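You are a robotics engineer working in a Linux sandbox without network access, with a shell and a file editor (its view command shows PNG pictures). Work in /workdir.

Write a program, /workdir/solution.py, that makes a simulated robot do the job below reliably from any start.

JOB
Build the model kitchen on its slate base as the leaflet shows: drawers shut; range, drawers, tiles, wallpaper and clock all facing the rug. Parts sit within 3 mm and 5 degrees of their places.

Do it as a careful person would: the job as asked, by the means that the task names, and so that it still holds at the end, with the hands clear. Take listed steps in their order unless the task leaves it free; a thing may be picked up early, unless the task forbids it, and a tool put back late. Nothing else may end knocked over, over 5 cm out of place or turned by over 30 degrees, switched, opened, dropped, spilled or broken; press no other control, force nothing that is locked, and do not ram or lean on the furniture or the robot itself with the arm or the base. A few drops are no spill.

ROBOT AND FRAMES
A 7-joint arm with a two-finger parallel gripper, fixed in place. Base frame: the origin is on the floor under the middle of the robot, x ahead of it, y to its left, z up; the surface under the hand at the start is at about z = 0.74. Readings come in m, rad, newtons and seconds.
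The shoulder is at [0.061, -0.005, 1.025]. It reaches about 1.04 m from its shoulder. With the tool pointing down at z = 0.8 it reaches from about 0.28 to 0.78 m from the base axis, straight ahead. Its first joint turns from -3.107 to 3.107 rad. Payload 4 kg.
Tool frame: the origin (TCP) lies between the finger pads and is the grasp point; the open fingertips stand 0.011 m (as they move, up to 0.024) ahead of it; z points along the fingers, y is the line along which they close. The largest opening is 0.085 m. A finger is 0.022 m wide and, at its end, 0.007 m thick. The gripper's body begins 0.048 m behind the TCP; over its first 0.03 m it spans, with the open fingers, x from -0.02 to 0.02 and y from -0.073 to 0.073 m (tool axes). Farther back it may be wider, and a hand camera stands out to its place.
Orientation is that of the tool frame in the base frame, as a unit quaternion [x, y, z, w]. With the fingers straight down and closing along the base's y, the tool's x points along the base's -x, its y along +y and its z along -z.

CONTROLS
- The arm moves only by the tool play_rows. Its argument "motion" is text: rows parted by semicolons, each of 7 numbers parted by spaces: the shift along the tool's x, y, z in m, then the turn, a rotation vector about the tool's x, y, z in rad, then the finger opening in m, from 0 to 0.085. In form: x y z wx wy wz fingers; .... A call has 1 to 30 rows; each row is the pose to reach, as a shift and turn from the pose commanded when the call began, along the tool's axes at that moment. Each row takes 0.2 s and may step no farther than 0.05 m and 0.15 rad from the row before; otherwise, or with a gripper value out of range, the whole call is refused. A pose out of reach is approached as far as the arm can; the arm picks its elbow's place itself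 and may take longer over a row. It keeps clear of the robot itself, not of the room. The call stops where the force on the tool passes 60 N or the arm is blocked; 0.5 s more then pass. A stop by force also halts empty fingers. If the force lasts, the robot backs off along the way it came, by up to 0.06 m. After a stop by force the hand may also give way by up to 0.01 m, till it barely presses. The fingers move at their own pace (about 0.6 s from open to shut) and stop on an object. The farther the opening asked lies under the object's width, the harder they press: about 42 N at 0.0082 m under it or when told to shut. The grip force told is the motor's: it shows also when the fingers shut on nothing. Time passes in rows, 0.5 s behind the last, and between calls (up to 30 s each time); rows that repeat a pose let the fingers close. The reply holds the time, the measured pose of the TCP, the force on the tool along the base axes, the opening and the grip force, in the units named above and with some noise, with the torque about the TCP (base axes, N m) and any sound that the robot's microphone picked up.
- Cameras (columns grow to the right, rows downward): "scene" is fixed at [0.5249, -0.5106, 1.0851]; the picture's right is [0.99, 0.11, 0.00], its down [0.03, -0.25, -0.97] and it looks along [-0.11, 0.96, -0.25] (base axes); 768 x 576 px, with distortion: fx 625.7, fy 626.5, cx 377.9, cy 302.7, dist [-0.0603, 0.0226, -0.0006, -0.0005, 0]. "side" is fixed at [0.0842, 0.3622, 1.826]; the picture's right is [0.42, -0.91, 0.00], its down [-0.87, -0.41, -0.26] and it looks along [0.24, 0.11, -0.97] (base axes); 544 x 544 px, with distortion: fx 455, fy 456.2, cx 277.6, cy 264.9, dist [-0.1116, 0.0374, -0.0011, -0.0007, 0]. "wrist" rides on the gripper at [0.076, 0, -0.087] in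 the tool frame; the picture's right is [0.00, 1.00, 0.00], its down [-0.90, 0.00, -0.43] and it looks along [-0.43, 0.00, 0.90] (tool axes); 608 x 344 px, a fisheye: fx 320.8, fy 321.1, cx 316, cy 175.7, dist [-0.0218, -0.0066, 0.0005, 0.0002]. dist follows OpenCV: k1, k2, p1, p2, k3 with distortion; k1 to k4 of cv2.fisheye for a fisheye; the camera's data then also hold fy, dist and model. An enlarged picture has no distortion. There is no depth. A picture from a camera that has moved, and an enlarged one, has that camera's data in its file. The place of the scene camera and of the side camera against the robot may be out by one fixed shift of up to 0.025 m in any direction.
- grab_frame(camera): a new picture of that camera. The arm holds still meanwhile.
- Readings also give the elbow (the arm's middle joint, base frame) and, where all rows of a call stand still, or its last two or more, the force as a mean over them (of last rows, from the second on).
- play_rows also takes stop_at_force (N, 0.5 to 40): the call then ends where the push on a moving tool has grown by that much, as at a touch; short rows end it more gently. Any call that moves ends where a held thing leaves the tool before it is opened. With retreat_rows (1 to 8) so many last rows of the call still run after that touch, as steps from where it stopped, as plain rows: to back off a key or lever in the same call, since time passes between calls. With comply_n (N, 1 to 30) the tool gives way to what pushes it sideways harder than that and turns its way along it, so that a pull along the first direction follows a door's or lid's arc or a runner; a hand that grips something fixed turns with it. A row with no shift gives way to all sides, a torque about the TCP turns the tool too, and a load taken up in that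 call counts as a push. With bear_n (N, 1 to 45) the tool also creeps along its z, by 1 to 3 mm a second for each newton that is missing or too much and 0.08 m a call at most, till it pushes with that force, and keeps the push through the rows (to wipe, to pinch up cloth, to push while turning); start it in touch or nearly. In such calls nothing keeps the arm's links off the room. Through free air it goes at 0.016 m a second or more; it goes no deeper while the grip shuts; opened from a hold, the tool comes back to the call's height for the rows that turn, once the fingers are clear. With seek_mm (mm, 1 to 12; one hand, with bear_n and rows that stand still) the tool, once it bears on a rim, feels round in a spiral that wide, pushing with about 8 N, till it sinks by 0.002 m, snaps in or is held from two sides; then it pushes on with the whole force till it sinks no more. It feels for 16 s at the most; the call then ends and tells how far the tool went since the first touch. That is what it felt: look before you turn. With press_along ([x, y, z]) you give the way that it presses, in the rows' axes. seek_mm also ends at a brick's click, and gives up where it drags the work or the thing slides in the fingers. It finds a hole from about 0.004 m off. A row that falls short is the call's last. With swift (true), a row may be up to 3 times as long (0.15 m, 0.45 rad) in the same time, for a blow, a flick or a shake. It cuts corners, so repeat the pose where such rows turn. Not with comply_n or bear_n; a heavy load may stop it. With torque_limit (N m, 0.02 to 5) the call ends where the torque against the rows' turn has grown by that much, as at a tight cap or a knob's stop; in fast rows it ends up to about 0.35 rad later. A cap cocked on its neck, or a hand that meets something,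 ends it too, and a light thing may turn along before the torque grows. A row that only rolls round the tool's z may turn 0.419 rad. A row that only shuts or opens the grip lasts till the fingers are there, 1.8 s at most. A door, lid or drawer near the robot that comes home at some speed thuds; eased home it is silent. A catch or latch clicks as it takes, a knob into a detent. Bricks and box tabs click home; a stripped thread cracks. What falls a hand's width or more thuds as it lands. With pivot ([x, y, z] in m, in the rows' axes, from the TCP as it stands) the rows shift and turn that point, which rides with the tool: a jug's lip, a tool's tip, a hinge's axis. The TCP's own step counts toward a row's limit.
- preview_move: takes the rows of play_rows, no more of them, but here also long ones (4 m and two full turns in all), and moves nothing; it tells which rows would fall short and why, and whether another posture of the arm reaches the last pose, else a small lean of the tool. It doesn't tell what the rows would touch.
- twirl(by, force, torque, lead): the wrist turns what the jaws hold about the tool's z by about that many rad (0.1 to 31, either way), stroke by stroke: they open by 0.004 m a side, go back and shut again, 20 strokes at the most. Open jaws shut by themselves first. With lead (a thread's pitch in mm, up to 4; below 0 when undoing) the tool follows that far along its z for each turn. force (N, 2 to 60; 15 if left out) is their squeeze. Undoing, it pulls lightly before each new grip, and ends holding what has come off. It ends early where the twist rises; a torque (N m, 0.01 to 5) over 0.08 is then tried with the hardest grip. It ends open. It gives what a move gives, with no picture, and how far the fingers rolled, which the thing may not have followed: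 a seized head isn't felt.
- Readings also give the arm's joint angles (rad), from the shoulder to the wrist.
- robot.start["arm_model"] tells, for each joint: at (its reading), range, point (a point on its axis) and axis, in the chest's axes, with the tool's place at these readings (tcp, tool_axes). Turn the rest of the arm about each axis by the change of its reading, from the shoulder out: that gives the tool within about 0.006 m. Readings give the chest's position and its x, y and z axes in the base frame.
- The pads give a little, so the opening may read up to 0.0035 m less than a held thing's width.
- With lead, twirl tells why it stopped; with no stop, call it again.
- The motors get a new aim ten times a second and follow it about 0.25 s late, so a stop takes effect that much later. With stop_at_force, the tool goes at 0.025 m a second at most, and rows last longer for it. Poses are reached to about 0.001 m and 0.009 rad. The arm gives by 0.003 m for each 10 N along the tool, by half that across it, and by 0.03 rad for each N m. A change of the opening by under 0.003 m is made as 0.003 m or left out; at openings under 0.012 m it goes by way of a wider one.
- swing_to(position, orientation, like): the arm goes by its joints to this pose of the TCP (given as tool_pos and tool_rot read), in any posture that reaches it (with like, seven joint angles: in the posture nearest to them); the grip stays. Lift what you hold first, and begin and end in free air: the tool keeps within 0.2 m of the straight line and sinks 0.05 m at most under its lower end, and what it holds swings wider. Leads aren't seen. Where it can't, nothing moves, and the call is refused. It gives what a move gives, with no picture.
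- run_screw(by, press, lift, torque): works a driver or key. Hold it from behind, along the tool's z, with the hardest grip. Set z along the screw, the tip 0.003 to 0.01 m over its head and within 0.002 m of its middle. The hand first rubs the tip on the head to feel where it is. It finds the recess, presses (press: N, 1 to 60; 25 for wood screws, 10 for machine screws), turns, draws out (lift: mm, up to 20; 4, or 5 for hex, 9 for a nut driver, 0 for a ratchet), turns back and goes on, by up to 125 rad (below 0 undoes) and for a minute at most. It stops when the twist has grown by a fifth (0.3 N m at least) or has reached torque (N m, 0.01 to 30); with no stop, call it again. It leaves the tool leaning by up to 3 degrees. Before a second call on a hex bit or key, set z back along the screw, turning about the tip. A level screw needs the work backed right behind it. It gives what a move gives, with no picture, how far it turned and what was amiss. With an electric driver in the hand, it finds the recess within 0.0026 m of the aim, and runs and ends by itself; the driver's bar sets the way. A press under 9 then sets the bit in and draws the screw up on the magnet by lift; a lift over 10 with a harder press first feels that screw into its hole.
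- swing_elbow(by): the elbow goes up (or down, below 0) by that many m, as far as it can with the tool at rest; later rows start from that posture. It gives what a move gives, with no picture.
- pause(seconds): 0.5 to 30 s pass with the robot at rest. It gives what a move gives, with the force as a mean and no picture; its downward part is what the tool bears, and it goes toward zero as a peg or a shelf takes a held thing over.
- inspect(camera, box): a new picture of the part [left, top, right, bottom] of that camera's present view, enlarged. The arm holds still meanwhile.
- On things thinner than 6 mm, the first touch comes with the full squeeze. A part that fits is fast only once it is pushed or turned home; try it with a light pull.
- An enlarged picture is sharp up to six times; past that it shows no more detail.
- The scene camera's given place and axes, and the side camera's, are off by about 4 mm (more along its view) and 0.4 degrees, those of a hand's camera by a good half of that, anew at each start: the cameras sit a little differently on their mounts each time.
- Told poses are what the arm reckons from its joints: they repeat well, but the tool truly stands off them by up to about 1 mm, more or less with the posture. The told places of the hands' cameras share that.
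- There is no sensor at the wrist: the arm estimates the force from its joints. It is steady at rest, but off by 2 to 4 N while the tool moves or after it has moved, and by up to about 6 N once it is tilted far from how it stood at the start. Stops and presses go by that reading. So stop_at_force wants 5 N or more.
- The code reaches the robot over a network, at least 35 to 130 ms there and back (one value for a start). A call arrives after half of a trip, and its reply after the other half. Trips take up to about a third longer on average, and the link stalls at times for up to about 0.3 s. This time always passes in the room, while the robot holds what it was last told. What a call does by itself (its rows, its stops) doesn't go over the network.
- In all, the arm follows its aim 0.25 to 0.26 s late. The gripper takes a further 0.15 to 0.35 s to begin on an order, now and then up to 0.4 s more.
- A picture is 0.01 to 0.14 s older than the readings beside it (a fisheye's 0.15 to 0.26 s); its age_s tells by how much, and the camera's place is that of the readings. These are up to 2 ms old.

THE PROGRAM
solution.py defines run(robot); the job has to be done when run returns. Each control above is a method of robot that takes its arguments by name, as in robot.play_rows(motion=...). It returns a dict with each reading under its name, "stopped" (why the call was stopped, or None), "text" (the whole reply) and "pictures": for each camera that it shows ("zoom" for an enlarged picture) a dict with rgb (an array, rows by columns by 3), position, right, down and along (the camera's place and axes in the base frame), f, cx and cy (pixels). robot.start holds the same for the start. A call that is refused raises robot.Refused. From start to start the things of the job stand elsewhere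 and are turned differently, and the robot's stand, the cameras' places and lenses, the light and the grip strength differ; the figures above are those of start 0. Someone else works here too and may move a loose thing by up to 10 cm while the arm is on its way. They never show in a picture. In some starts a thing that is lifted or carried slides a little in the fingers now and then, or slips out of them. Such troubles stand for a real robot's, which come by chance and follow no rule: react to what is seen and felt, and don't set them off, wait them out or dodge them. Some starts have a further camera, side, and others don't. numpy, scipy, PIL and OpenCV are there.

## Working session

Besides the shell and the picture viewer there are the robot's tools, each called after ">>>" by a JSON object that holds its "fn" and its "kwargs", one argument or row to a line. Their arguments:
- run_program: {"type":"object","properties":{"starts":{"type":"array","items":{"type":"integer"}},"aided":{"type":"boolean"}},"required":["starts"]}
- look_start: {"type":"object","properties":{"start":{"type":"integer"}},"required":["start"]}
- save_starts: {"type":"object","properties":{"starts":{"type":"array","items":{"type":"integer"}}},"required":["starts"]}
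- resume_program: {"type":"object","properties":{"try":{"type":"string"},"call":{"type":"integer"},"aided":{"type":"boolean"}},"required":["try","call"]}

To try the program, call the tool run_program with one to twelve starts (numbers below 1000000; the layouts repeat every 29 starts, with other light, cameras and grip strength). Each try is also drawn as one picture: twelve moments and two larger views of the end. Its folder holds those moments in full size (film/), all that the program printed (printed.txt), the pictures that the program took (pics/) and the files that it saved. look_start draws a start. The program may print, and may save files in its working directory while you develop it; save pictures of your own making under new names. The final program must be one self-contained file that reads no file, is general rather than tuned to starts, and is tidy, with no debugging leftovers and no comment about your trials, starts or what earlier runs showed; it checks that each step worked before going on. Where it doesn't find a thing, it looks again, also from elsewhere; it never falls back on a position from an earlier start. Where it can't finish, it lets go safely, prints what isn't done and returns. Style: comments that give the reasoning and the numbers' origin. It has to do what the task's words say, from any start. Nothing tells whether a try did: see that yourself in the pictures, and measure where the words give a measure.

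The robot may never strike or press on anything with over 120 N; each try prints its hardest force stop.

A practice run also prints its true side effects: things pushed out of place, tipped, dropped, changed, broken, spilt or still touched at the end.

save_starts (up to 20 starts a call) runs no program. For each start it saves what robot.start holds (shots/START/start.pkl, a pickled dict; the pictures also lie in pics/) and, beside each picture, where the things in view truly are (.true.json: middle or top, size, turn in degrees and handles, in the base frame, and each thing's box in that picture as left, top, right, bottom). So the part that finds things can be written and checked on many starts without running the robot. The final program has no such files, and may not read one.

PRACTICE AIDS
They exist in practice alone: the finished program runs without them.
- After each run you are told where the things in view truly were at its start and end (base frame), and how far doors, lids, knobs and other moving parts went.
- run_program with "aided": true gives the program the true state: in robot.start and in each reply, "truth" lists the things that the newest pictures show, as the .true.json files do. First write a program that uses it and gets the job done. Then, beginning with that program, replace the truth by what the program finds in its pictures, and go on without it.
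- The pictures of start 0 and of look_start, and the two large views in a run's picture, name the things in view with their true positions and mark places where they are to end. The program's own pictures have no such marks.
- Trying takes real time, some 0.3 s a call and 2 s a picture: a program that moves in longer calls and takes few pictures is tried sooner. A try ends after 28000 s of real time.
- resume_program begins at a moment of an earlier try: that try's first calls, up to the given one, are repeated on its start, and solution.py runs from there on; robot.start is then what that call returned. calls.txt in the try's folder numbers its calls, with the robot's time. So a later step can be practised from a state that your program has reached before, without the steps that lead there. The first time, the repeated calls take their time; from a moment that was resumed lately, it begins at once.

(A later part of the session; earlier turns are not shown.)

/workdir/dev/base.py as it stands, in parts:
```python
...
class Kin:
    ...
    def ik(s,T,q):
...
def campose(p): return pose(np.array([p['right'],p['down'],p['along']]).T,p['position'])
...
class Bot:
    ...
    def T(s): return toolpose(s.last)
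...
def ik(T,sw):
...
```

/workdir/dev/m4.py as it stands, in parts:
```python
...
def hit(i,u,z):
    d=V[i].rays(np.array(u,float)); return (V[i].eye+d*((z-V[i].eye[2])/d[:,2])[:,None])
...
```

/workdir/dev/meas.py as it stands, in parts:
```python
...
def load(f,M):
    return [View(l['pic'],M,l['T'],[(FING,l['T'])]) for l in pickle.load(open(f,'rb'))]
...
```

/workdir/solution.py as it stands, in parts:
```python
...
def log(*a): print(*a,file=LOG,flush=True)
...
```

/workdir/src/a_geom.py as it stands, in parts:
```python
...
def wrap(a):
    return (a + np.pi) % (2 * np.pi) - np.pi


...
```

```bash
cd /workdir && cat dev/m1.py dev/m2.py dev/m3.py dev/m4.py dev/mont.py dev/rect.py; ls shots/0 shots/0/pics start0/pics view; cat shots/0/pics/*wrist.true.json | head -60
```

```text
exec(open('/workdir/dev/meas.py').read())
M=np.eye(4); V=load('runs/005_start0/log.pkl',M)
def band(x0,x1,y0,y1,s=1):
    c=[(x0,y0,0),(x1,y0,0),(x1,y1,0),(x0,y1,0)][::s]
    return [(c[i],c[(i+1)%4],EZ) for i in range(4) if np.linalg.norm(np.subtract(c[i],c[(i+1)%4]))>3]
def ring(x,y,r,s,n=32):
    c=[(x+r*np.cos(a),y+r*np.sin(a),0) for a in s*np.arange(n+1)*2*np.pi/n]
    return [(c[i],c[i+1],EZ) for i in range(n)]
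def base(w,d,h,s1,s1w,s1l,s2,s2w,s2l,y1,y2,y3,jw,rx,ry,rr,py,p1,p2,p3,ph,pr,pt,pr3,pt3,x1=0,x2=0):
    paint=band(-s1l/2,s1l/2,s1-s1w/2,s1+s1w/2,-1)+band(-s2l/2,s2l/2,s2-s2w/2,s2+s2w/2,-1)
    for y in (y1,y2): paint+=band(-130,130,y-jw/2,y+jw/2)
    paint+=band(-130,-15,y3-jw/2,y3+jw/2)+band(48,130,y3-jw/2,y3+jw/2)
    for k in range(3,10): paint+=ring(rx,ry,rr-(9-k)*rr*0.113,1 if k%2 else -1)
    for x in (-1,0,1,2,3): paint+=band(x1-x*51-jw/2+51,x1-x*51+jw/2+51,y1+2,34)+(band(x1-x*51-jw/2+51,x1-x*51+jw/2+51,y3+2,y2-2) if x!=1 else [])
    for x in (-1,0,1,2,3): paint+=band(x2-x*51-jw/2+51,x2-x*51+jw/2+51,y2+2,y1-2)+(band(x2-x*51-jw/2+51,x2-x*51+jw/2+51,-72,y3-2) if x not in (1,2) else [])
    pegs=[lathe([(r,0),(r,ph-3),(t,ph)],s*x,py,12) for x,r,t in ((p1,pr3,pt3),(p2,pr,pt),(p3,pr,pt)) for s in (1,-1)]
    return Shape([box(-w/2,w/2,-d/2,d/2,-h,0)]+pegs,paint,4)
k=270/264
B=dict(build=base,par=dict(w=270,d=149.5,h=16,s1=62.5*k,s1w=7.5,s1l=252,s2=43*k,s2w=6.6,s2l=192,y1=24.2*k,y2=-8*k,y3=-40.5*k,jw=1.4,rx=16*k,ry=-43.7*k,rr=26.5,py=13.5*k,p1=40,p2=81,p3=113,ph=6,pr=3.2,pt=2.3,pr3=4.2,pt3=3,x1=19,x2=43),free=[],T=flat(.393,.4437,.755,-45.05*DEG),views=[V[4]],dof=[0,1,5])
if __name__=='__main__':
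    from scipy.optimize import least_squares
    B['par'].update(d=149,p1=40.5,ph=8)
    fitall([B],M,[2,1,1])
    B['dof']=[0,1,2,3,4,5]; B['free']='d s1 s1w s1l s2 s2w s2l y1 y2 y3 jw rx ry rr x1 x2'.split()
    fitall([B],M,[1.5,1,1,1,.7,.7])
    S=B['shape']; Ts={}
    for i in (0,1,2,3,4,5,7,26,27,28):
        T,sc=coarse(S,flat(.393,.4437,.755,-45.05*DEG),[V[i]],0.012,(-1,0,1),0.0015)
        T,sh=refine(S,T,[V[i]],np.array([4,3,2,1.5,1,1])*MM,FREE); Ts[i]=T
        print(i,round(sc,2),round(sh,2),T[:3,3]/MM,turn_of(T)/DEG)
    def res(x):
        Mm=pose(x[:3],turn(x[3:6])); Bp=flat(*x[6:10]); out=[]
        for i,T in Ts.items():
            A=inv(V[i].told)@T; A[:3,3]*=x[10]; W=V[i].told@Mm@A
            out+=[(W[:3,3]-Bp[:3,3])/MM,turn_of(inv(Bp)@W)*200]
        return np.concatenate(out)
    r=least_squares(res,[0,0,0,0,0,0,.393,.4437,.755,-.785,1],loss='soft_l1',f_scale=.5)
    print(r.x[:3]/MM,r.x[3:6]/DEG,r.x[6:9]/MM,r.x[9]/DEG,r.x[10]); print(r.fun.reshape(-1,6))
    mont([draw(V[i],[(S,Ts[i])]) for i in (1,3,27)])
exec(open('/workdir/dev/m1.py').read().split("if __name__")[0])
from scipy.optimize import least_squares
B['par'].update({'d': 149.08, 's1': 63.62, 's1w': 7.56, 's1l': 251.64, 's2': 43.6, 's2w': 6.51, 's2l': 191.63, 'y1': 24.64, 'y2': -8.42, 'y3': -41.47, 'jw': 1.48, 'rx': 15.99, 'ry': -44.78, 'rr': 26.53, 'x1': 18.7, 'x2': 42.85,'p1':40.5,'ph':8,'h':20})
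S=base(**B['par'])
MS={}
for run in ('007_start0','007_start29'):
    M=np.eye(4); V=load(f'runs/{run}/log.pkl',M); Ts={}
    for i in range(17):
        T,sc=coarse(S,flat(.395,.44,.758,-45.05*DEG),[V[i]],0.015,(-1,0,1),0.0015)
        T,sh=refine(S,T,[V[i]],np.array([5,4,3,2,1.5,1,1,1])*MM,FREE)
        if sh>.7: Ts[i]=T
        else: print(i,round(sc,2),round(sh,2),T[:3,3]/MM,turn_of(T)/DEG)
    def res(x):
        Mm=pose(x[:3],turn(x[3:6])); Bp=flat(*x[6:10]); out=[]
        for i,T in Ts.items():
            A=inv(V[i].told)@T; A[:3,3]*=x[10]; W=V[i].told@Mm@A
            out+=[(W[:3,3]-Bp[:3,3])/MM,turn_of(inv(Bp)@W)*200]
        return np.concatenate(out)
    r=least_squares(res,[0,0,0,0,0,0,.393,.4437,.755,-.785,1],loss='soft_l1',f_scale=.5)
    print(r.x[:3]/MM,r.x[3:6]/DEG,r.x[6:9]/MM,r.x[9]/DEG,r.x[10]); print(np.c_[list(Ts),r.fun.reshape(-1,6)])
    MS[run]=(pose(r.x[:3],turn(r.x[3:6])),flat(*r.x[6:10]))
pickle.dump(MS,open('dev/MS.pkl','wb'))
exec(open('/workdir/dev/m1.py').read().split("if __name__")[0])
MS=pickle.load(open('dev/MS.pkl','rb')); M[:]=MS['007_start0'][0]
def carcass(w,d,h,t,b,o,s,px,py,ph,pr,pt):
    sol=[box(-w/2,-w/2+t,-d/2,d/2,0,h),box(w/2-t,w/2,-d/2,d/2,0,h),box(-w/2+t,w/2-t,d/2-3,d/2,0,h),box(-w/2+t,w/2-t,-d/2,d/2-3,0,b),box(-w/2+t,w/2-t,-d/2,d/2-3,b+3*o+2*s,h)]
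    sol+=[box(-w/2+t,w/2-t,-d/2,d/2-3,b+k*o+(k-1)*s,b+k*(o+s)) for k in (1,2)]
    sol+=[lathe([(pr,h),(pr,h+ph-2.5),(pt,h+ph)],sx*px,py,12) for sx in (1,-1)]
    return Shape(sol)
def drawer(fw,ft,fh,w,y0,y1,h,t,bt,fl):
    return Shape([box(-fw/2,fw/2,y0,y0+ft,0,fh),box(-w/2,-w/2+t,y0+ft,y1,0,h),box(w/2-t,w/2,y0+ft,y1,0,h),box(-w/2+t,w/2-t,y1-bt,y1,0,h),box(-w/2+t,w/2-t,y0+ft,y1-bt,0,fl)])
def worktop(w,d,h): return Shape([box(-w/2,w/2,-d/2,d/2,0,h)])
def rng(w,y0,y1,h,p1,p2,p3,py,ph,pr,pt): return Shape([box(-w/2,w/2,y0,y1,0,h)]+[lathe([(pr,h),(pr,h+ph-2.5),(pt,h+ph)],x,py,12) for x in (p1,p2,p3)])
def lid(r,h1,h,r2): return Shape([lathe([(r2,0),(r2,4)]),lathe([(r,4),(r,h1),(r*.8,h1+(h-h1)*.45),(r*.45,h1+(h-h1)*.85),(1,h)])])
def scone(r,h): return Shape([lathe([(r,0),(r,h)])])
def clock(r,t,zc,fw,fd,fh,fr):
    c=lathe([(r,-t/2),(r,t/2)])[:,[0,2,1]]+[0,0,zc]
    a=np.arange(25)*np.pi/12; q=np.c_[fr*np.cos(a),0*a-t/2-.1,zc-fr*np.sin(a)]
    return Shape([c,box(-fw/2,fw/2,-fd/2,fd/2,0,fh)],[(q[i],q[i+1],-EY) for i in range(24)])
def plant(r0,r1,h): return Shape([lathe([(r0,0),(r1,h)])])
def vase(r0,r1,h1,r2,h2,rn,h3,h): return Shape([lathe([(r0,0),(r1,h1),(r2,h2),(rn,h3)]),lathe([(rn,h3),(rn,h)])])
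def mantel(l,d,h,p1,p2,p3,py,ph,pr,pt,bw,bd): return Shape([box(-l/2,l/2,-d/2,d/2,0,h),box(p3-bw/2,p3+bw/2,py-bd/2,py+bd/2,h,h+ph)]+[lathe([(pr,h),(pr,h+ph-2),(pt,h+ph)],x,py,12) for x in (p1,p2)])
def item(build,par,free,x,y,yaw,views,dof=[0,1,2,5],z=.7405):
    it=dict(build=build,par=par,free=[],T=flat(x,y,z,yaw*DEG),views=[V[i] for i in views],dof=[d for d in dof if d!=2])
    it['T'],_=coarse(build(**par),it['T'],it['views'],0.01,(-6,-3,0,3,6))
    fitall([it],M,[2,1.5,1],verbose=False); it['free']=free.split(); it['dof']=dof
    fitall([it],M,[2,1.5,1.5,1,1,.7,.7,.5],percam=2); return it
I=[]
cp=dict(w=58,d=47,h=67,t=3.5,b=8,o=17,s=2.5,px=16,py=-2,ph=6,pr=3,pt=2.2)
if __name__=='__main__':
    I.append(item(carcass,dict(cp),'w d h t b o s px py ph pr pt',.111,.703,-15,[8,14,16]))
    I.append(item(carcass,dict(cp),'w d px py pt',.241,.397,-46,[6,7],[0,1,5]))
    I.append(item(drawer,dict(fw=55,ft=4,fh=18,w=49,y0=-23.5,y1=23.5,h=16,t=3,bt=3,fl=2),'fw ft fh w y1 h t bt fl',.42,.243,126,[9,10,11,12]))
    I.append(item(worktop,dict(w=58,d=51,h=8),'w d h',.138,.57,-47,[13,14,15,16]))
    I.append(item(rng,dict(w=133,y0=-22,y1=25.5,h=71,p1=-42,p2=6,p3=45,py=0,ph=6,pr=3,pt=2.2),'w y0 h p1 p2 p3 py ph pr pt',.253,.615,-35,[15,16,26,27,28]))
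    I.append(item(scone,dict(r=17,h=10),'r h',.518,.253,0,[18,21,10,5],[0,1,2]))
    mont([draw(it['views'][k],[(it['shape'],it['T'])]) for it,k in zip(I,(0,0,1,1,1,1))])
exec(open('/workdir/dev/m3.py').read().split("\nif __name__")[0])
def hit(i,u,z):
    d=V[i].rays(np.array(u,float)); return (V[i].eye+d*((z-V[i].eye[2])/d[:,2])[:,None])
def tri(*obs):
    A=np.zeros((3,3));b=np.zeros(3)
    for i,u in obs:
        d=unit(V[i].rays(np.array(u,float))[0]); P=np.eye(3)-np.outer(d,d); A+=P;b+=P@V[i].eye
    return np.linalg.solve(A,b)
if __name__=='__main__':
    print(hit(19,[312,250],.765),hit(22,[296,218],.755),hit(25,[393,280],.748),hit(26,[[220,287],[388,321],[303,312]],.752))
    I.append(item(lid,dict(r=15.5,h1=7.5,h=11,r2=15),'r h1 h r2',.074,.616,0,[17,14,8],[0,1]))
    x,y,_=hit(19,[312,250],.765)[0]
    I.append(item(clock,dict(r=14,t=11,zc=21,fw=22,fd=13,fh=8,fr=12.5),'r t zc fw fd fh fr',x,y,-123,[19,20,21,10],[0,1,5]))
    x,y,_=hit(22,[296,218],.755)[0]
    I.append(item(plant,dict(r0=7.5,r1=9,h=15),'r0 r1 h',x,y,0,[22,23],[0,1]))
    x,y,_=hit(25,[393,280],.748)[0]
    I.append(item(vase,dict(r0=6.5,r1=8.3,h1=7,r2=7,h2=13,rn=3.3,h3=18,h=21),'r0 r1 h1 r2 h2 h3 rn h',x,y,0,[24,25],[0,1]))
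    x,y,_=hit(26,[303,312],.752)[0]
    I.append(item(mantel,dict(l=208,d=19,h=12,p1=-65,p2=-22,p3=58,py=0,ph=5,pr=2.5,pt=2,bw=10,bd=5),'l d h p1 p2 p3 py ph bw bd',x,y,-53,[3,4,5,26,27,28],[0,1,5]))
    mont([draw(I[j]['views'][k],[(I[j]['shape'],I[j]['T'])]) for j,k in ((0,1),(1,1),(2,1),(3,1),(4,1),(4,2))])
import sys,pickle,cv2,numpy as np
def mont(ims,n=3,out='/workdir/view/a.png',size=None):
    ims=[cv2.resize(i,size,interpolation=cv2.INTER_AREA) if size else i for i in ims]
    while len(ims)%n: ims.append(np.zeros_like(ims[0]))
    cv2.imwrite(out,np.vstack([np.hstack(ims[i:i+n]) for i in range(0,len(ims),n)]))
if __name__=='__main__':
    L=pickle.load(open(sys.argv[1],'rb')); ims=[]
    for i in map(int,sys.argv[3:]):
        im=L[i]['pic']['rgb'][...,::-1].copy(); cv2.putText(im,f"{i} {L[i]['tag']}",(5,20),0,.7,(0,0,255),2); ims.append(im)
    mont(ims,3,'/workdir/view/'+sys.argv[2]+'.png')
import sys; sys.path.insert(0,'/workdir/dev')
from base import *
def rect(p,T,half,res,M=np.eye(4),grid=0.01):
    """T: plane frame (x right, y up)"""
    n=(int(2*half[0]/res),int(2*half[1]/res))
    C=inv(campose(p)@M)@T; K=np.array([[p['f'],0,p['cx']],[0,p['f'],p['cy']],[0,0,1]])
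    H=K@C[:3][:,[0,1,3]]@np.array([[res,0,-half[0]],[0,-res,half[1]],[0,0,1]])
    im=cv2.warpPerspective(p['rgb'][...,::-1],H,n,flags=cv2.INTER_CUBIC|cv2.WARP_INVERSE_MAP)
    im=(255*(im/255.)**0.75).astype(np.uint8).copy()
    if grid:
        for x in np.arange(-30,31)*grid:
            u=int(round((x+half[0])/res)); v=int(round((half[1]-x)/res))
            cv2.line(im,(u,0),(u,8),(0,0,255)); cv2.putText(im,'%.0f'%(x*1e3),(u-10,20),0,.35,(0,0,255))
            cv2.line(im,(0,v),(8,v),(0,0,255)); cv2.putText(im,'%.0f'%(x*1e3),(10,v+4),0,.35,(0,0,255))
            for y in np.arange(-30,31)*grid: cv2.circle(im,(u,int(round((half[1]-y)/res))),1,(0,0,255),-1)
    return im
shots/0:
pics
start.pkl

shots/0/pics:
000_scene.json
000_scene.png
000_scene.true.json
000_side.json
000_side.png
000_side.true.json
000_wrist.json
000_wrist.png
000_wrist.true.json

start0/pics:
000_scene.json
000_scene.png
000_side.json
000_side.png
000_wrist.json
000_wrist.png

view:
a.png
b.png
c.png
side0.png
side1.png
side2.png
side3.png
side4.png
{"time_s": 0.0, "things": [{"name": "model range", "centre": [0.253, 0.615, 0.778], "size": [0.133, 0.051, 0.077], "yaw": -35.0, "tilt": 0, "foot_top_z": [0.74, 0.817], "box": [488, -127, 651, 53]}, {"name": "model hotplate lid", "centre": [0.015, 0.649, 0.746], "size": [0.031, 0.031, 0.011], "yaw": 38.0, "tilt": 0, "foot_top_z": [0.74, 0.751]}, {"name": "model hotplate lid", "centre": [0.074, 0.616, 0.746], "size": [0.031, 0.031, 0.011], "yaw": 36.0, "tilt": 0, "foot_top_z": [0.74, 0.751]}, {"name": "model scone board", "centre": [0.518, 0.253, 0.749], "size": [0.034, 0.034, 0.018], "yaw": -68.0, "tilt": 0, "foot_top_z": [0.74, 0.758], "box": [300, 112, 329, 141]}, {"name": "model unit carcass", "centre": [0.241, 0.397, 0.776], "size": [0.058, 0.047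, 0.073], "yaw": -46.0, "tilt": 0, "foot_top_z": [0.74, 0.813], "box": [390, -139, 509, -39]}, {"name": "model worktop", "centre": [0.138, 0.57, 0.744], "size": [0.058, 0.051, 0.008], "yaw": -47.0, "tilt": 0, "foot_top_z": [0.74, 0.748], "box": [498, -141, 574, -68]}, {"name": "model drawer", "centre": [0.59, 0.284, 0.749], "size": [0.055, 0.047, 0.018], "yaw": 74.0, "tilt": 0, "foot_top_z": [0.74, 0.758], "box": [312, 159, 361, 206]}, {"name": "model drawer", "centre": [0.618, 0.111, 0.749], "size": [0.055, 0.047, 0.018], "yaw": 102.0, "tilt": 0, "foot_top_z": [0.74, 0.758], "box": [188, 180, 235, 220]}, {"name": "model drawer", "centre": [0.42, 0.243, 0.749], "size": [0.055, 0.047, 0.018], "yaw": 126.0, "tilt": 0, "foot_top_z": [0.74, 0.758], "box": [273, 18, 338, 77]}, {"name": "model unit carcass", "centre": [0.111, 0.703, 0.776], "size": [0.058, 0.047, 0.073], "yaw": -15.0, "tilt": 0, "foot_top_z": [0.74, 0.813], "box": [565, -109, 606, -63]}, {"name": "model worktop", "centre": [0.187, 0.502, 0.744], "size": [0.058, 0.051, 0.008], "yaw": -49.0, "tilt": 0, "foot_top_z": [0.74, 0.748], "box": [464, -130, 542, -59]}, {"name": "model drawer", "centre": [0.349, 0.29, 0.749], "size": [0.055, 0.047, 0.018], "yaw": 132.0, "tilt": 0, "foot_top_z": [0.74, 0.758], "box": [317, -43, 384, 19]}, {"name": "model drawer", "centre": [0.674, 0.328, 0.749], "size": [0.055, 0.047, 0.018], "yaw": 104.0, "tilt": 0, "foot_top_z": [0.74, 0.758], "box": [345, 215, 389, 255]}, {"name": "model drawer", "centre": [0.602, 0.428, 0.749], "size": [0.055, 0.047, 0.018], "yaw": 71.0, "tilt": 0, "foot_top_z": [0.74, 0.758], "box": [415, 167, 464, 213]}, {"name": "model tile panel", "centre": [0.332, 0.76, 0.81], "size": [0.19, 0.006, 0.131], "yaw": -26.0, "tilt": 0, "foot_top_z": [0.745, 0.876], "box":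 [567, -37, 662, 109]}, {"name": "model wallpaper wall", "centre": [0.351, 0.8, 0.843], "size": [0.25, 0.007, 0.196], "yaw": -26.0, "tilt": 2, "foot_top_z": [0.745, 0.941], "box": [600, 80, 665, 146]}]}
```

View /workdir/start0/pics/000_scene.png

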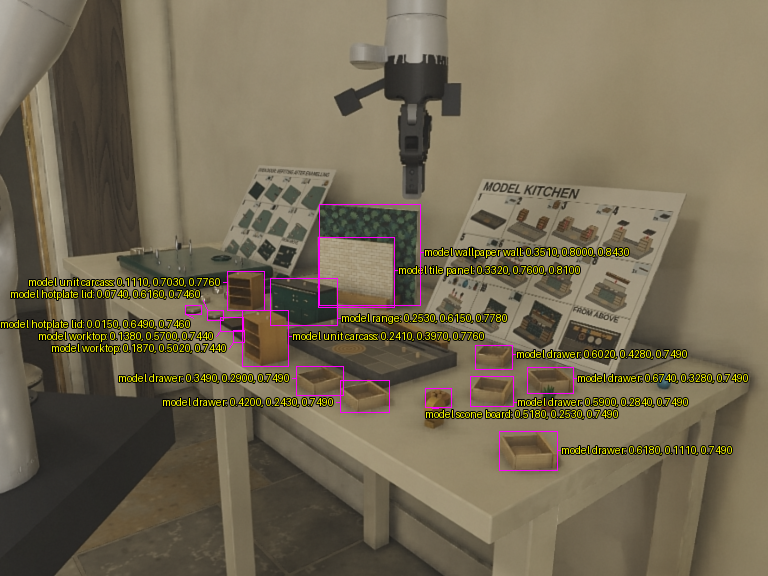

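View /workdir/shots/0/pics/000_side.png

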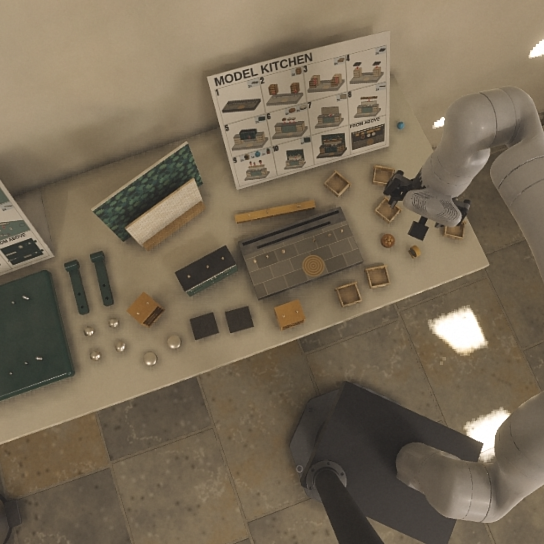

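View /workdir/view/side0.png

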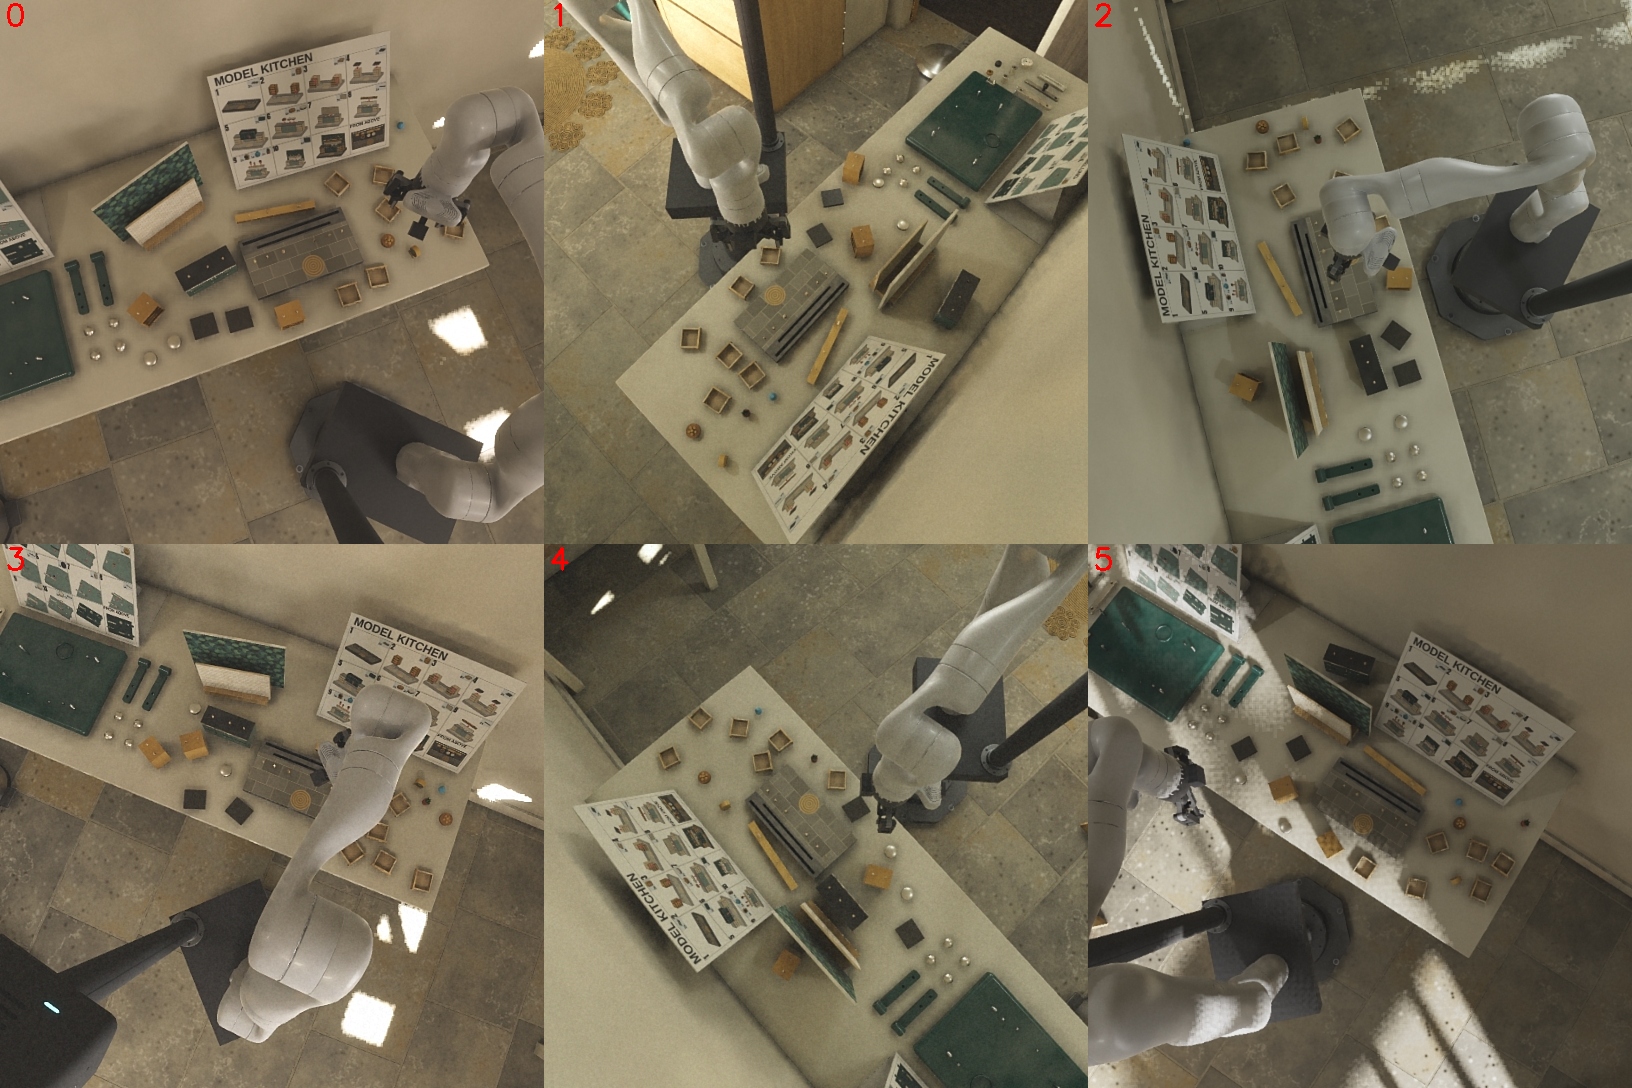

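```bash
cd /workdir && cat runs/008_start0/log.txt | tail -30; python dev/mont.py runs/008_start0/log.pkl a 24 25 20 21 28 29; ls runs/008_start0; cat runs/008_start0/calls.txt | tail -5
```

```text
step [ 0.   -0.2  -0.2   0.    0.   -4.48]
step [ 0.   -0.2  -0.2   0.    0.   -4.48]
step [ 0.   -0.2  -0.2   0.    0.   -4.48]
step [-0.2   0.7  -0.1   0.    0.   -2.62]
step [-0.2   0.7  -0.1   0.    0.   -4.48]
step [ 1.1   1.   -0.1   0.    0.   -4.48]
carc at [ 0.2   0.3   0.46 -0.75  1.85  5.54]
carc grip 0.058 41.1 [0.5, -0.1, 2.4] [ 0.2   0.6   0.86 -1.1  -2.6   5.54]
carc after 0.058 41.5
worktop at [-0.1   0.   -0.54 -3.72 -1.46 -1.48]
worktop grip 0.058 36.1 [-0.7, -0.8, -0.2] [-0.1   0.   -0.34 -1.13 -2.59 -1.48]
worktop after 0.058 36.2
lid at [-0.9   0.2   0.7   2.73 -0.73  0.03]
lid grip 0.0308 34.0 [0.6, -0.7, -1.1] [-0.4   0.1   0.7   2.46  3.73  1.76]
lid after 0.0308 33.6
range at [-0.8   0.1  -0.65  1.29 -2.51  2.89]
range grip 0.0507 39.8 [1.2, 0.9, 0.0] [-0.5   0.4  -0.55  1.29 -2.51  2.89]
range after 0.0507 39.2
scone at [-0.3  -0.5   0.39  0.    6.    0.  ]
scone grip 0.0339 41.1 [-1.5, 0.3, -0.4] [-0.4  -0.5   0.29  0.    6.    0.  ]
scone after 0.0339 41.2
clock at [ 0.2  -0.1   0.15  6.93  1.98 -2.4 ]
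clock grip 0.0277 33.4 [-0.3, -0.4, 0.8] [ 0.4  -0.1   0.45  6.32  0.08 -2.4 ]
clock after 0.0277 33.0
plant at [-0.8   1.1  -4.97  3.24  4.63  0.63]
plant grip 0.0101 0.0 [-0.8, -0.3, -0.6] [-0.9   1.   -5.07  3.24  4.63  0.63]
plant after 0.0101 0.1
mantel at [-0.3   0.1   0.17  1.81  8.04  4.67]
mantel grip 0.0193 33.0 [-0.4, 0.8, 0.4] [-0.3   0.2   0.27  1.81  8.04  4.67]
mantel after 0.0193 33.2
calls.txt
film
film.png
log.pkl
log.txt
pics
printed.txt
solution.py
188 326.2 s play_rows
189 328.7 s play_rows
190 329.6 s play_rows
191 330.9 s play_rows
192 333.2 s play_rows
```

View /workdir/view/a.png

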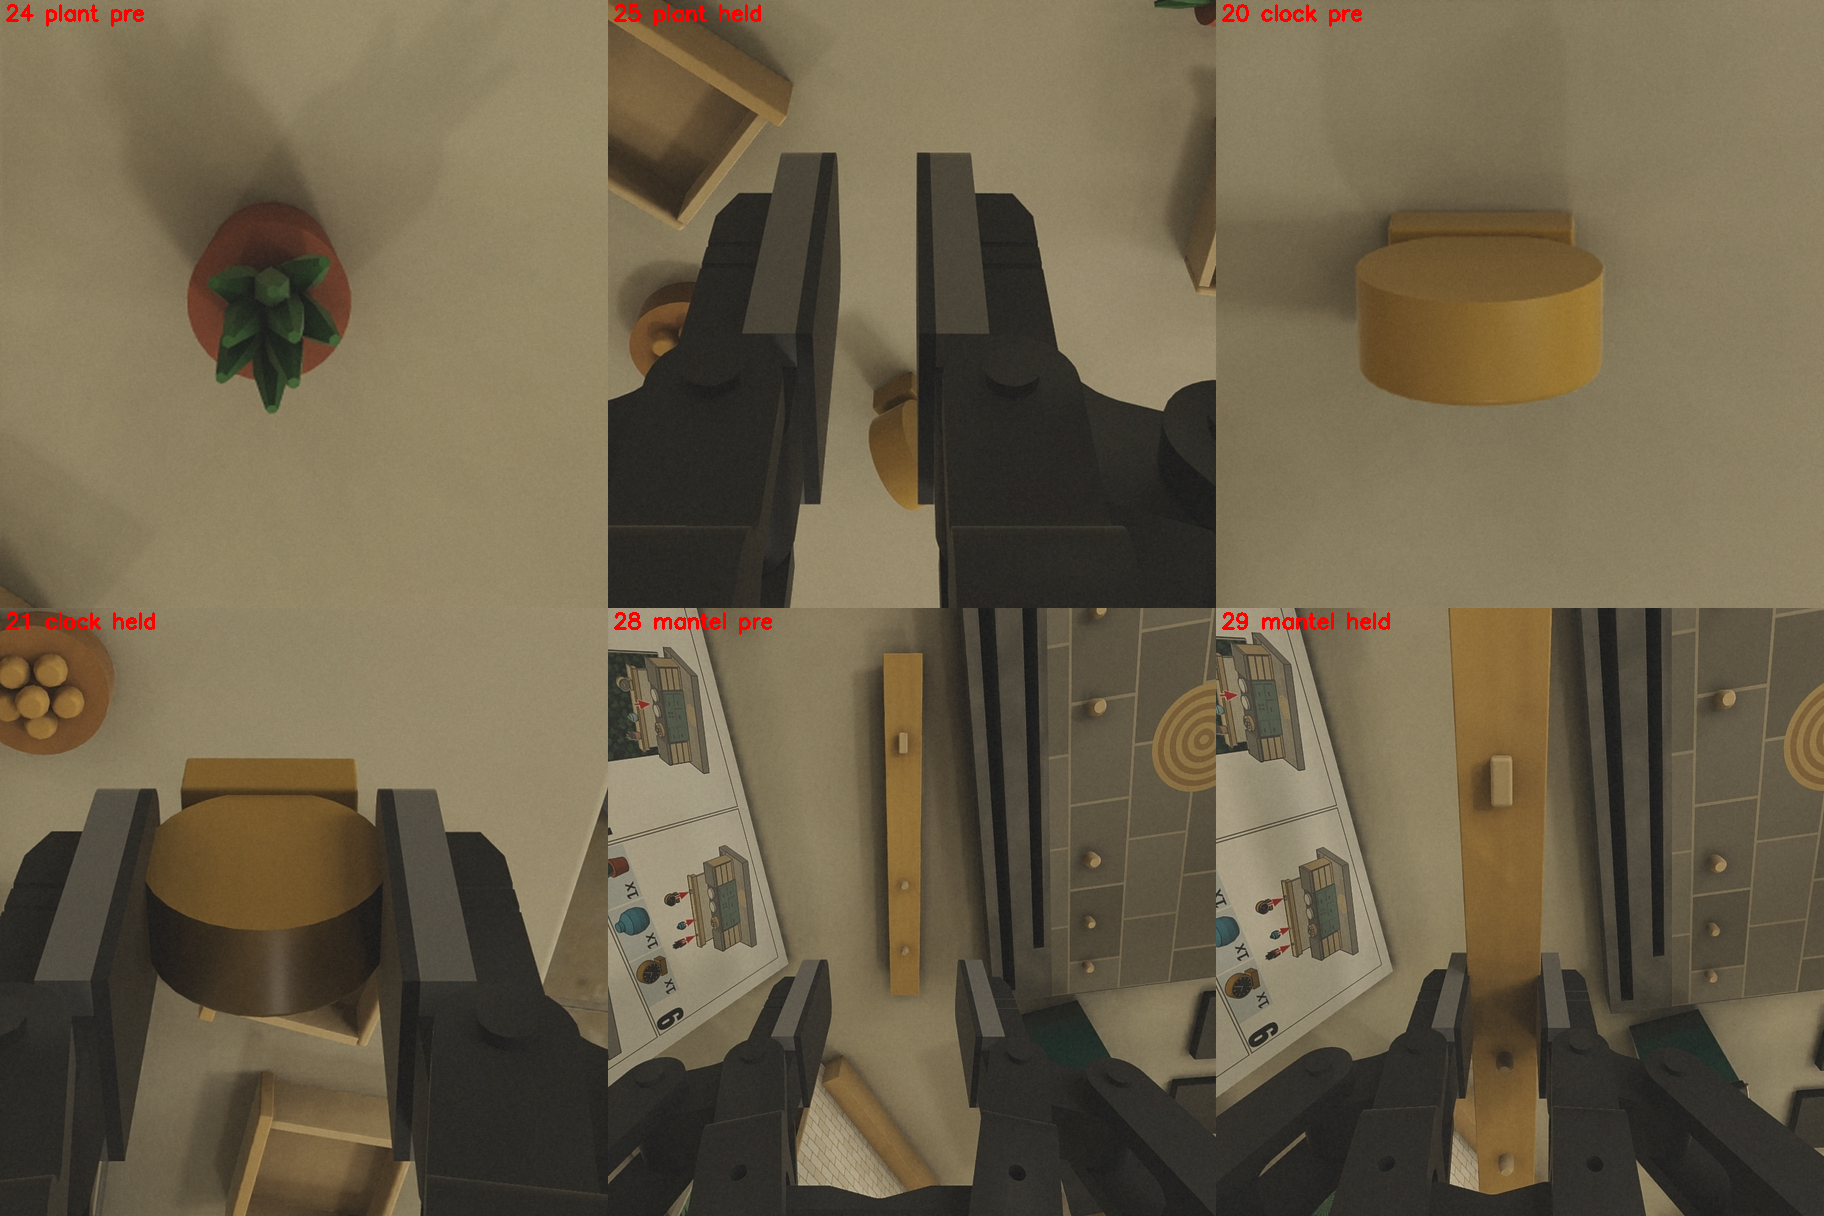

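```bash
cd /workdir && cat > dev/t1.py <<'EOF'
exec(open('/workdir/dev/m4.py').read().split("\nif __name__")[0])
V[:]=load('runs/008_start0/log.pkl',M)
L=pickle.load(open('runs/008_start0/log.pkl','rb'))
print(hit(24,[269,300],.7556), L[24]['T'][:3,3])
print({k:(v if k!='rgb' else 0) for k,v in L[24]['pic'].items()})
print(L[24]['last'])
import base as Bs
for f in ('runs/007_start0/log.pkl','runs/008_start0/log.pkl'):
  for l in pickle.load(open(f,'rb'))[::2]:
    q=np.array(l['last']['joint angles']); T=l['T']
    sws=np.linspace(-1.5,1.5,301); e=[np.abs(wrap(Bs.ik(T,s)-q)).sum() if Bs.ik(T,s) is not None else 9 for s in sws]
    print(l['tag'][:12].ljust(12),q,round(sws[np.argmin(e)],2),round(min(e),3))
EOF
python dev/t1.py
```

```text
[[0.66 0.24 0.76]] [0.66 0.24 0.92]
{'position': array([0.73, 0.27, 1.01]), 'right': array([ 0.35, -0.94,  0.  ]), 'down': array([-0.85, -0.31,  0.43]), 'along': array([-0.41, -0.15, -0.9 ]), 'f': 2268.1, 'cx': 311.4, 'cy': 680.8, 'age_s': 0.237, 'rgb': 0}
{'stopped': None, 'text': "time_s: 259.7\ntool_pos: [0.6592, 0.2427, 0.9194]\ntool_rot: [0.984, 0.176, -0.002, 0.001]\nwrist_force: [-0.7, 0.0, -0.5]\nft_torque: [0.03, -0.09, -0.01]\nopening: 0.0389\ngrasp_force: 0.0\njoint angles: [0.456, 0.929, 0.206, 0.801, -0.164, 1.428, 0.047]\nelbow: [0.366, 0.144, 1.2759]\njoints allow a turn about the tool's z of: [3.316, -3.316]\nchest position: [-0.0002, 0.0001, 1.0247]\nchest axes: [[1.0, 0.0, 0.0], [0.0, 1.0, 0.0], [0.0, 0.0, 1.0]]", 'time_s': 259.7, 'tool_pos': [0.6592, 0.2427, 0.9194], 'tool_rot': [0.984, 0.176, -0.002, 0.001], 'wrist_force': [-0.7, 0.0, -0.5], 'ft_torque': [0.03, -0.09, -0.01], 'opening': 0.0389, 'grasp_force': 0.0, 'joint angles': [0.456, 0.929, 0.206, 0.801, -0.164, 1.428, 0.047], 'elbow': [0.366, 0.144, 1.2759], "joints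 allow a turn about the tool's z of": [3.316, -3.316], 'chest position': [-0.0002, 0.0001, 1.0247], 'chest axes': [[1.0, 0.0, 0.0], [0.0, 1.0, 0.0], [0.0, 0.0, 1.0]]}
cal          [ 0.92  0.67  0.01  1.27 -0.01  1.2   0.01] 0.0 0.02
cal          [ 0.92  0.88  0.01  0.98 -0.    1.46  0.01] -0.01 0.015
cal          [ 1.38  0.59  0.2   1.54  0.33  0.97 -0.49] -0.12 0.022
cal          [ 1.13  0.68  0.4   1.29 -0.26  1.22 -1.42] -0.27 0.036
cal          [ 1.27  0.72  0.67  1.3  -0.45  1.27 -2.34] -0.47 0.06
cal          [ 0.97  0.43  0.08  1.28 -0.04  1.26  0.03] -0.04 0.028
cal          [ 0.77  0.69 -0.28  1.28  0.19  1.2   1.43] 0.19 0.034
cal          [ 0.65  0.73 -0.52  1.27  0.35  1.24  2.32] 0.35 0.046
cal          [ 1.    0.7   0.14  1.45 -0.1   0.99  0.09] -0.09 0.019
finger       [ 0.31  0.93  0.19  0.95 -0.16  1.26  0.78] -0.16 0.017
finger       [ 0.31  0.93  0.19  0.95 -0.16  1.26  0.78] -0.16 0.019
grip         [ 0.35  0.46  0.04  1.58 -0.02  1.1   1.3 ] -0.02 0.018
grip         [ 0.35  0.45  0.04  1.59 -0.02  1.09  1.29] -0.02 0.021
grip         [ 0.58  0.47  0.38  1.6  -0.18  1.11 -0.12] -0.19 0.031
carc pre     [ 1.1   0.44 -0.07  1.73  0.04  0.97 -0.41] 0.03 0.014
carc under   [ 1.21  1.55  1.33  1.72  0.33  1.09 -1.94] -1.38 0.104
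worktop pre  [ 1.41  0.73 -0.05  1.19  0.03  1.22 -0.71] 0.04 0.013
worktop unde [ 1.23  1.6   1.38  1.72  0.27  1.07 -1.88] -1.46 0.111
lid pre      [ 1.48  0.85 -0.17  0.97  0.14  1.33 -0.58] 0.14 0.019
lid under    [ 1.21  1.55  1.32  1.72  0.34  1.09 -1.94] -1.38 0.102
range pre    [ 1.32  0.92  0.15  0.81 -0.12  1.42 -1.83] -0.12 0.021
range under  [ 1.19  1.47  1.23  1.71  0.45  1.13 -2.06] -1.25 0.098
scone pre    [ 0.58  0.61  0.13  1.42 -0.08  1.12 -0.44] -0.08 0.025
scone under  [ 1.15  1.4   1.11  1.71  0.57  1.19 -2.17] -1.11 0.099
clock pre    [ 0.64  0.56  0.41  1.56 -0.24  1.07 -0.8 ] -0.23 0.034
clock under  [ 1.2   1.53  1.29  1.72  0.37  1.1  -1.98] -1.34 0.103
plant pre    [ 0.46  0.93  0.21  0.8  -0.16  1.43  0.05] -0.17 0.025
plant under  [ 1.19  1.5   1.25  1.71  0.42  1.13 -2.04] -1.29 0.099
mantel pre   [ 1.05  1.05  0.47  0.58 -0.4   1.57 -1.73] -0.43 0.034
mantel under [ 1.22  1.57  1.35  1.71  0.3   1.09 -1.91] -1.41 0.11
```

```bash
cd /workdir && grep -n -B3 -A8 "259.7" runs/008_start0/calls.txt; cat > dev/t1.py <<'EOF'
exec(open('/workdir/dev/m4.py').read().split("\nif __name__")[0])
V[:]=load('runs/008_start0/log.pkl',M)
L=pickle.load(open('runs/008_start0/log.pkl','rb'))
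np.set_printoptions(precision=6)
print(hit(24,[269,300],.7556), L[24]['T'][:3,3], hit(25,[600,15],.75))
print({k:(v if k!='rgb' else 0) for k,v in L[24]['pic'].items()})
print(L[25]['last']['text'])
EOF
python dev/t1.py; ls runs/008_start0/film; cat runs/008_start0/printed.txt | tail
```

```text
147-147 254.0 s play_rows
148-148 256.3 s play_rows
149-149 257.3 s play_rows
150:150 259.7 s play_rows
151-151 259.8 s inspect
152-152 261.3 s play_rows
153-153 262.5 s play_rows
154-154 263.6 s play_rows
155-155 265.2 s play_rows
156-156 265.3 s inspect
157-157 266.6 s play_rows
158-158 269.6 s play_rows
[[0.661374 0.243698 0.7556  ]] [0.6592 0.2427 0.9194] [[0.662384 0.162884 0.75    ]]
{'position': array([0.7301, 0.2697, 1.0057]), 'right': array([ 0.3464, -0.938 ,  0.0028]), 'down': array([-0.8461, -0.3112,  0.4326]), 'along': array([-0.405 , -0.1523, -0.9016]), 'f': 2268.1, 'cx': 311.4, 'cy': 680.8, 'age_s': 0.237, 'rgb': 0}
time_s: 265.2
tool_pos: [0.6594, 0.242, 0.8999]
tool_rot: [0.985, 0.174, 0.001, -0.003]
wrist_force: [0.3, 1.1, -0.9]
ft_torque: [-0.2, 0.0, -0.14]
opening: 0.0101
grasp_force: 0.1
joint angles: [0.456, 0.935, 0.208, 0.852, -0.175, 1.368, 0.054]
elbow: [0.3669, 0.1441, 1.2739]
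joints allow a turn about the tool's z of: [3.316, -3.316]
chest position: [-0.0002, 0.0001, 1.0247]
chest axes: [[1.0, 0.0, 0.0], [0.0, 1.0, 0.0], [0.0, 0.0, 1.0]]
00_0s.png
01_19s.png
02_41s.png
03_60s.png
04_81s.png
05_106s.png
06_135s.png
07_171s.png
08_202s.png
09_239s.png
10_298s.png
11_333s.png
```

```bash
cd /workdir && cp solution.py dev/x008.py && python - <<'EOF'
s=open('/workdir/dev/x008.py').read().split('def run(robot)')[0]
s+='''
def run(robot):
    log(robot.start.keys()); log(robot.start.get('pictures',{}).keys())
    sc=pickle.load(open('/workdir/shots/0/start.pkl','rb'))['pictures']['scene']; out=[]
    def shot(tag):
        P=np.array([.66,.243,.77]); Xc=campose(sc)[:3,:3].T@(P-sc['position']); u=sc['f']*Xc[:2]/Xc[2]+[sc['cx'],sc['cy']]; h=60
        r=robot.inspect(camera='scene',box=[int(v) for v in (u[0]-h,u[1]-h,u[0]+h,u[1]+h)]); out.append(dict(tag=tag,pic=r['pictures']['zoom'])); log(r['text'][:300])
    shot('a')
    for k,d in enumerate((.05,.05,.03,.01,.01)):
        r=robot.play_rows(motion=f'0 0 {d/2} 0 0 0 0.039;0 0 {d} 0 0 0 0.039'); log(r['tool_pos'],r['wrist_force'],r['stopped'])
        if k: shot(str(k))
    r=robot.play_rows(motion='0 0 0 0 0 0 0.01'); log(r['text']); shot('g')
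    pickle.dump(out,open('log.pkl','wb'))
'''
open('/workdir/solution.py','w').write(s)
EOF
```

```text
(no output)
```

>>> {"fn": "resume_program", "kwargs": {
  "try": "008_start0",
  "call": 151
}}

```text
start 0: the program ran to its end; ended at 266 s after 12 calls; force stops 0; side effects: none; picture: runs/009_start0/film.png
truly, at the start (base frame, m): model range middle [0.253, 0.615, 0.778], turned -35.0 degrees; model hotplate lid middle [0.015, 0.649, 0.746], turned 38.0 degrees; model hotplate lid middle [0.074, 0.616, 0.746], turned 36.0 degrees; model scone board middle [0.518, 0.253, 0.749], turned -68.0 degrees; model unit carcass middle [0.241, 0.397, 0.776], turned -46.0 degrees; model worktop middle [0.138, 0.57, 0.744], turned -47.0 degrees; model drawer middle [0.59, 0.284, 0.749], turned 74.0 degrees; model drawer middle [0.618, 0.111, 0.749], turned 102.0 degrees; model drawer middle [0.42, 0.243, 0.749], turned 126.0 degrees; model unit carcass middle [0.111, 0.703, 0.776], turned -15.0 degrees; model worktop middle [0.187, 0.502, 0.744], turned -49.0 degrees; model drawer middle [0.349, 0.29, 0.749], turned 132.0 degrees; model drawer middle [0.674, 0.328, 0.749], turned 104.0 degrees; model drawer middle [0.602, 0.428, 0.749], turned 71.0 degrees; model tile panel middle [0.332, 0.76, 0.81], turned -26.0 degrees; model wallpaper wall middle [0.351, 0.8, 0.843], turned -26.0 degrees
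truly, at the end (base frame, m): model range middle [0.254, 0.615, 0.778], turned -35.0 degrees; model hotplate lid middle [0.015, 0.649, 0.746], turned 38.0 degrees; model hotplate lid middle [0.073, 0.616, 0.746], turned 36.0 degrees; model scone board middle [0.518, 0.254, 0.749], turned -68.0 degrees; model unit carcass middle [0.241, 0.397, 0.776], turned -46.0 degrees; model worktop middle [0.137, 0.57, 0.744], turned -48.0 degrees; model drawer middle [0.59, 0.284, 0.749], turned 74.0 degrees; model drawer middle [0.618, 0.111, 0.749], turned 102.0 degrees; model drawer middle [0.42, 0.243, 0.749], turned 126.0 degrees; model unit carcass middle [0.111, 0.703, 0.776], turned -15.0 degrees; model worktop middle [0.187, 0.502, 0.744], turned -49.0 degrees; model drawer middle [0.349, 0.29, 0.749], turned 132.0 degrees; model drawer middle [0.674, 0.328, 0.749], turned 104.0 degrees; model drawer middle [0.602, 0.428, 0.749], turned 71.0 degrees; model tile panel middle [0.332, 0.76, 0.81], turned -26.0 degrees; model wallpaper wall middle [0.351, 0.8, 0.843], turned -26.0 degrees
```

```bash
cd /workdir; grep -v "^\(chest\|elbow\|joint\|ft_\|tool_rot\)" runs/009_start0/log.txt | cut -c1-200; python dev/mont.py runs/009_start0/log.pkl a 0 1 2 3 4 5; python -c "
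import cv2; i=cv2.imread('/workdir/view/a.png'); cv2.imwrite('/workdir/view/a.png',cv2.resize(i,None,fx=.6,fy=.6))"
```

```text
dict_keys(['stopped', 'text', 'time_s', 'tool_pos', 'tool_rot', 'wrist_force', 'ft_torque', 'opening', 'grasp_force', 'joint angles', 'elbow', 'chest position', 'chest axes', '7.07 times; it has an f,
dict_keys(['zoom'])
4.73 times; it has an f, cx and cy of its own
[0.6597, 0.2426, 0.8699] [-0.7, 0.2, -0.1] None
[0.6601, 0.2431, 0.8201] [-0.9, -0.5, 1.1] None
4.73 times; it has an f, cx and cy of its own
[0.6603, 0.243, 0.7899] [-0.6, -0.1, 0.5] None
4.73 times; it has an f, cx and cy of its own
[0.6597, 0.2424, 0.7793] [0.5, 0.6, 1.3] None
4.73 times; it has an f, cx and cy of its own
[0.6601, 0.2424, 0.7695] [0.6, 0.1, 0.9] None
4.73 times; it has an f, cx and cy of its own
time_s: 266.1
tool_pos: [0.6602, 0.2424, 0.7697]
wrist_force: [0.6, 0.1, 1.0]
mean force: [0.58, 0.07, 0.95]
opening: 0.0101
grasp_force: 0.2
4.73 times; it has an f, cx and cy of its own
```

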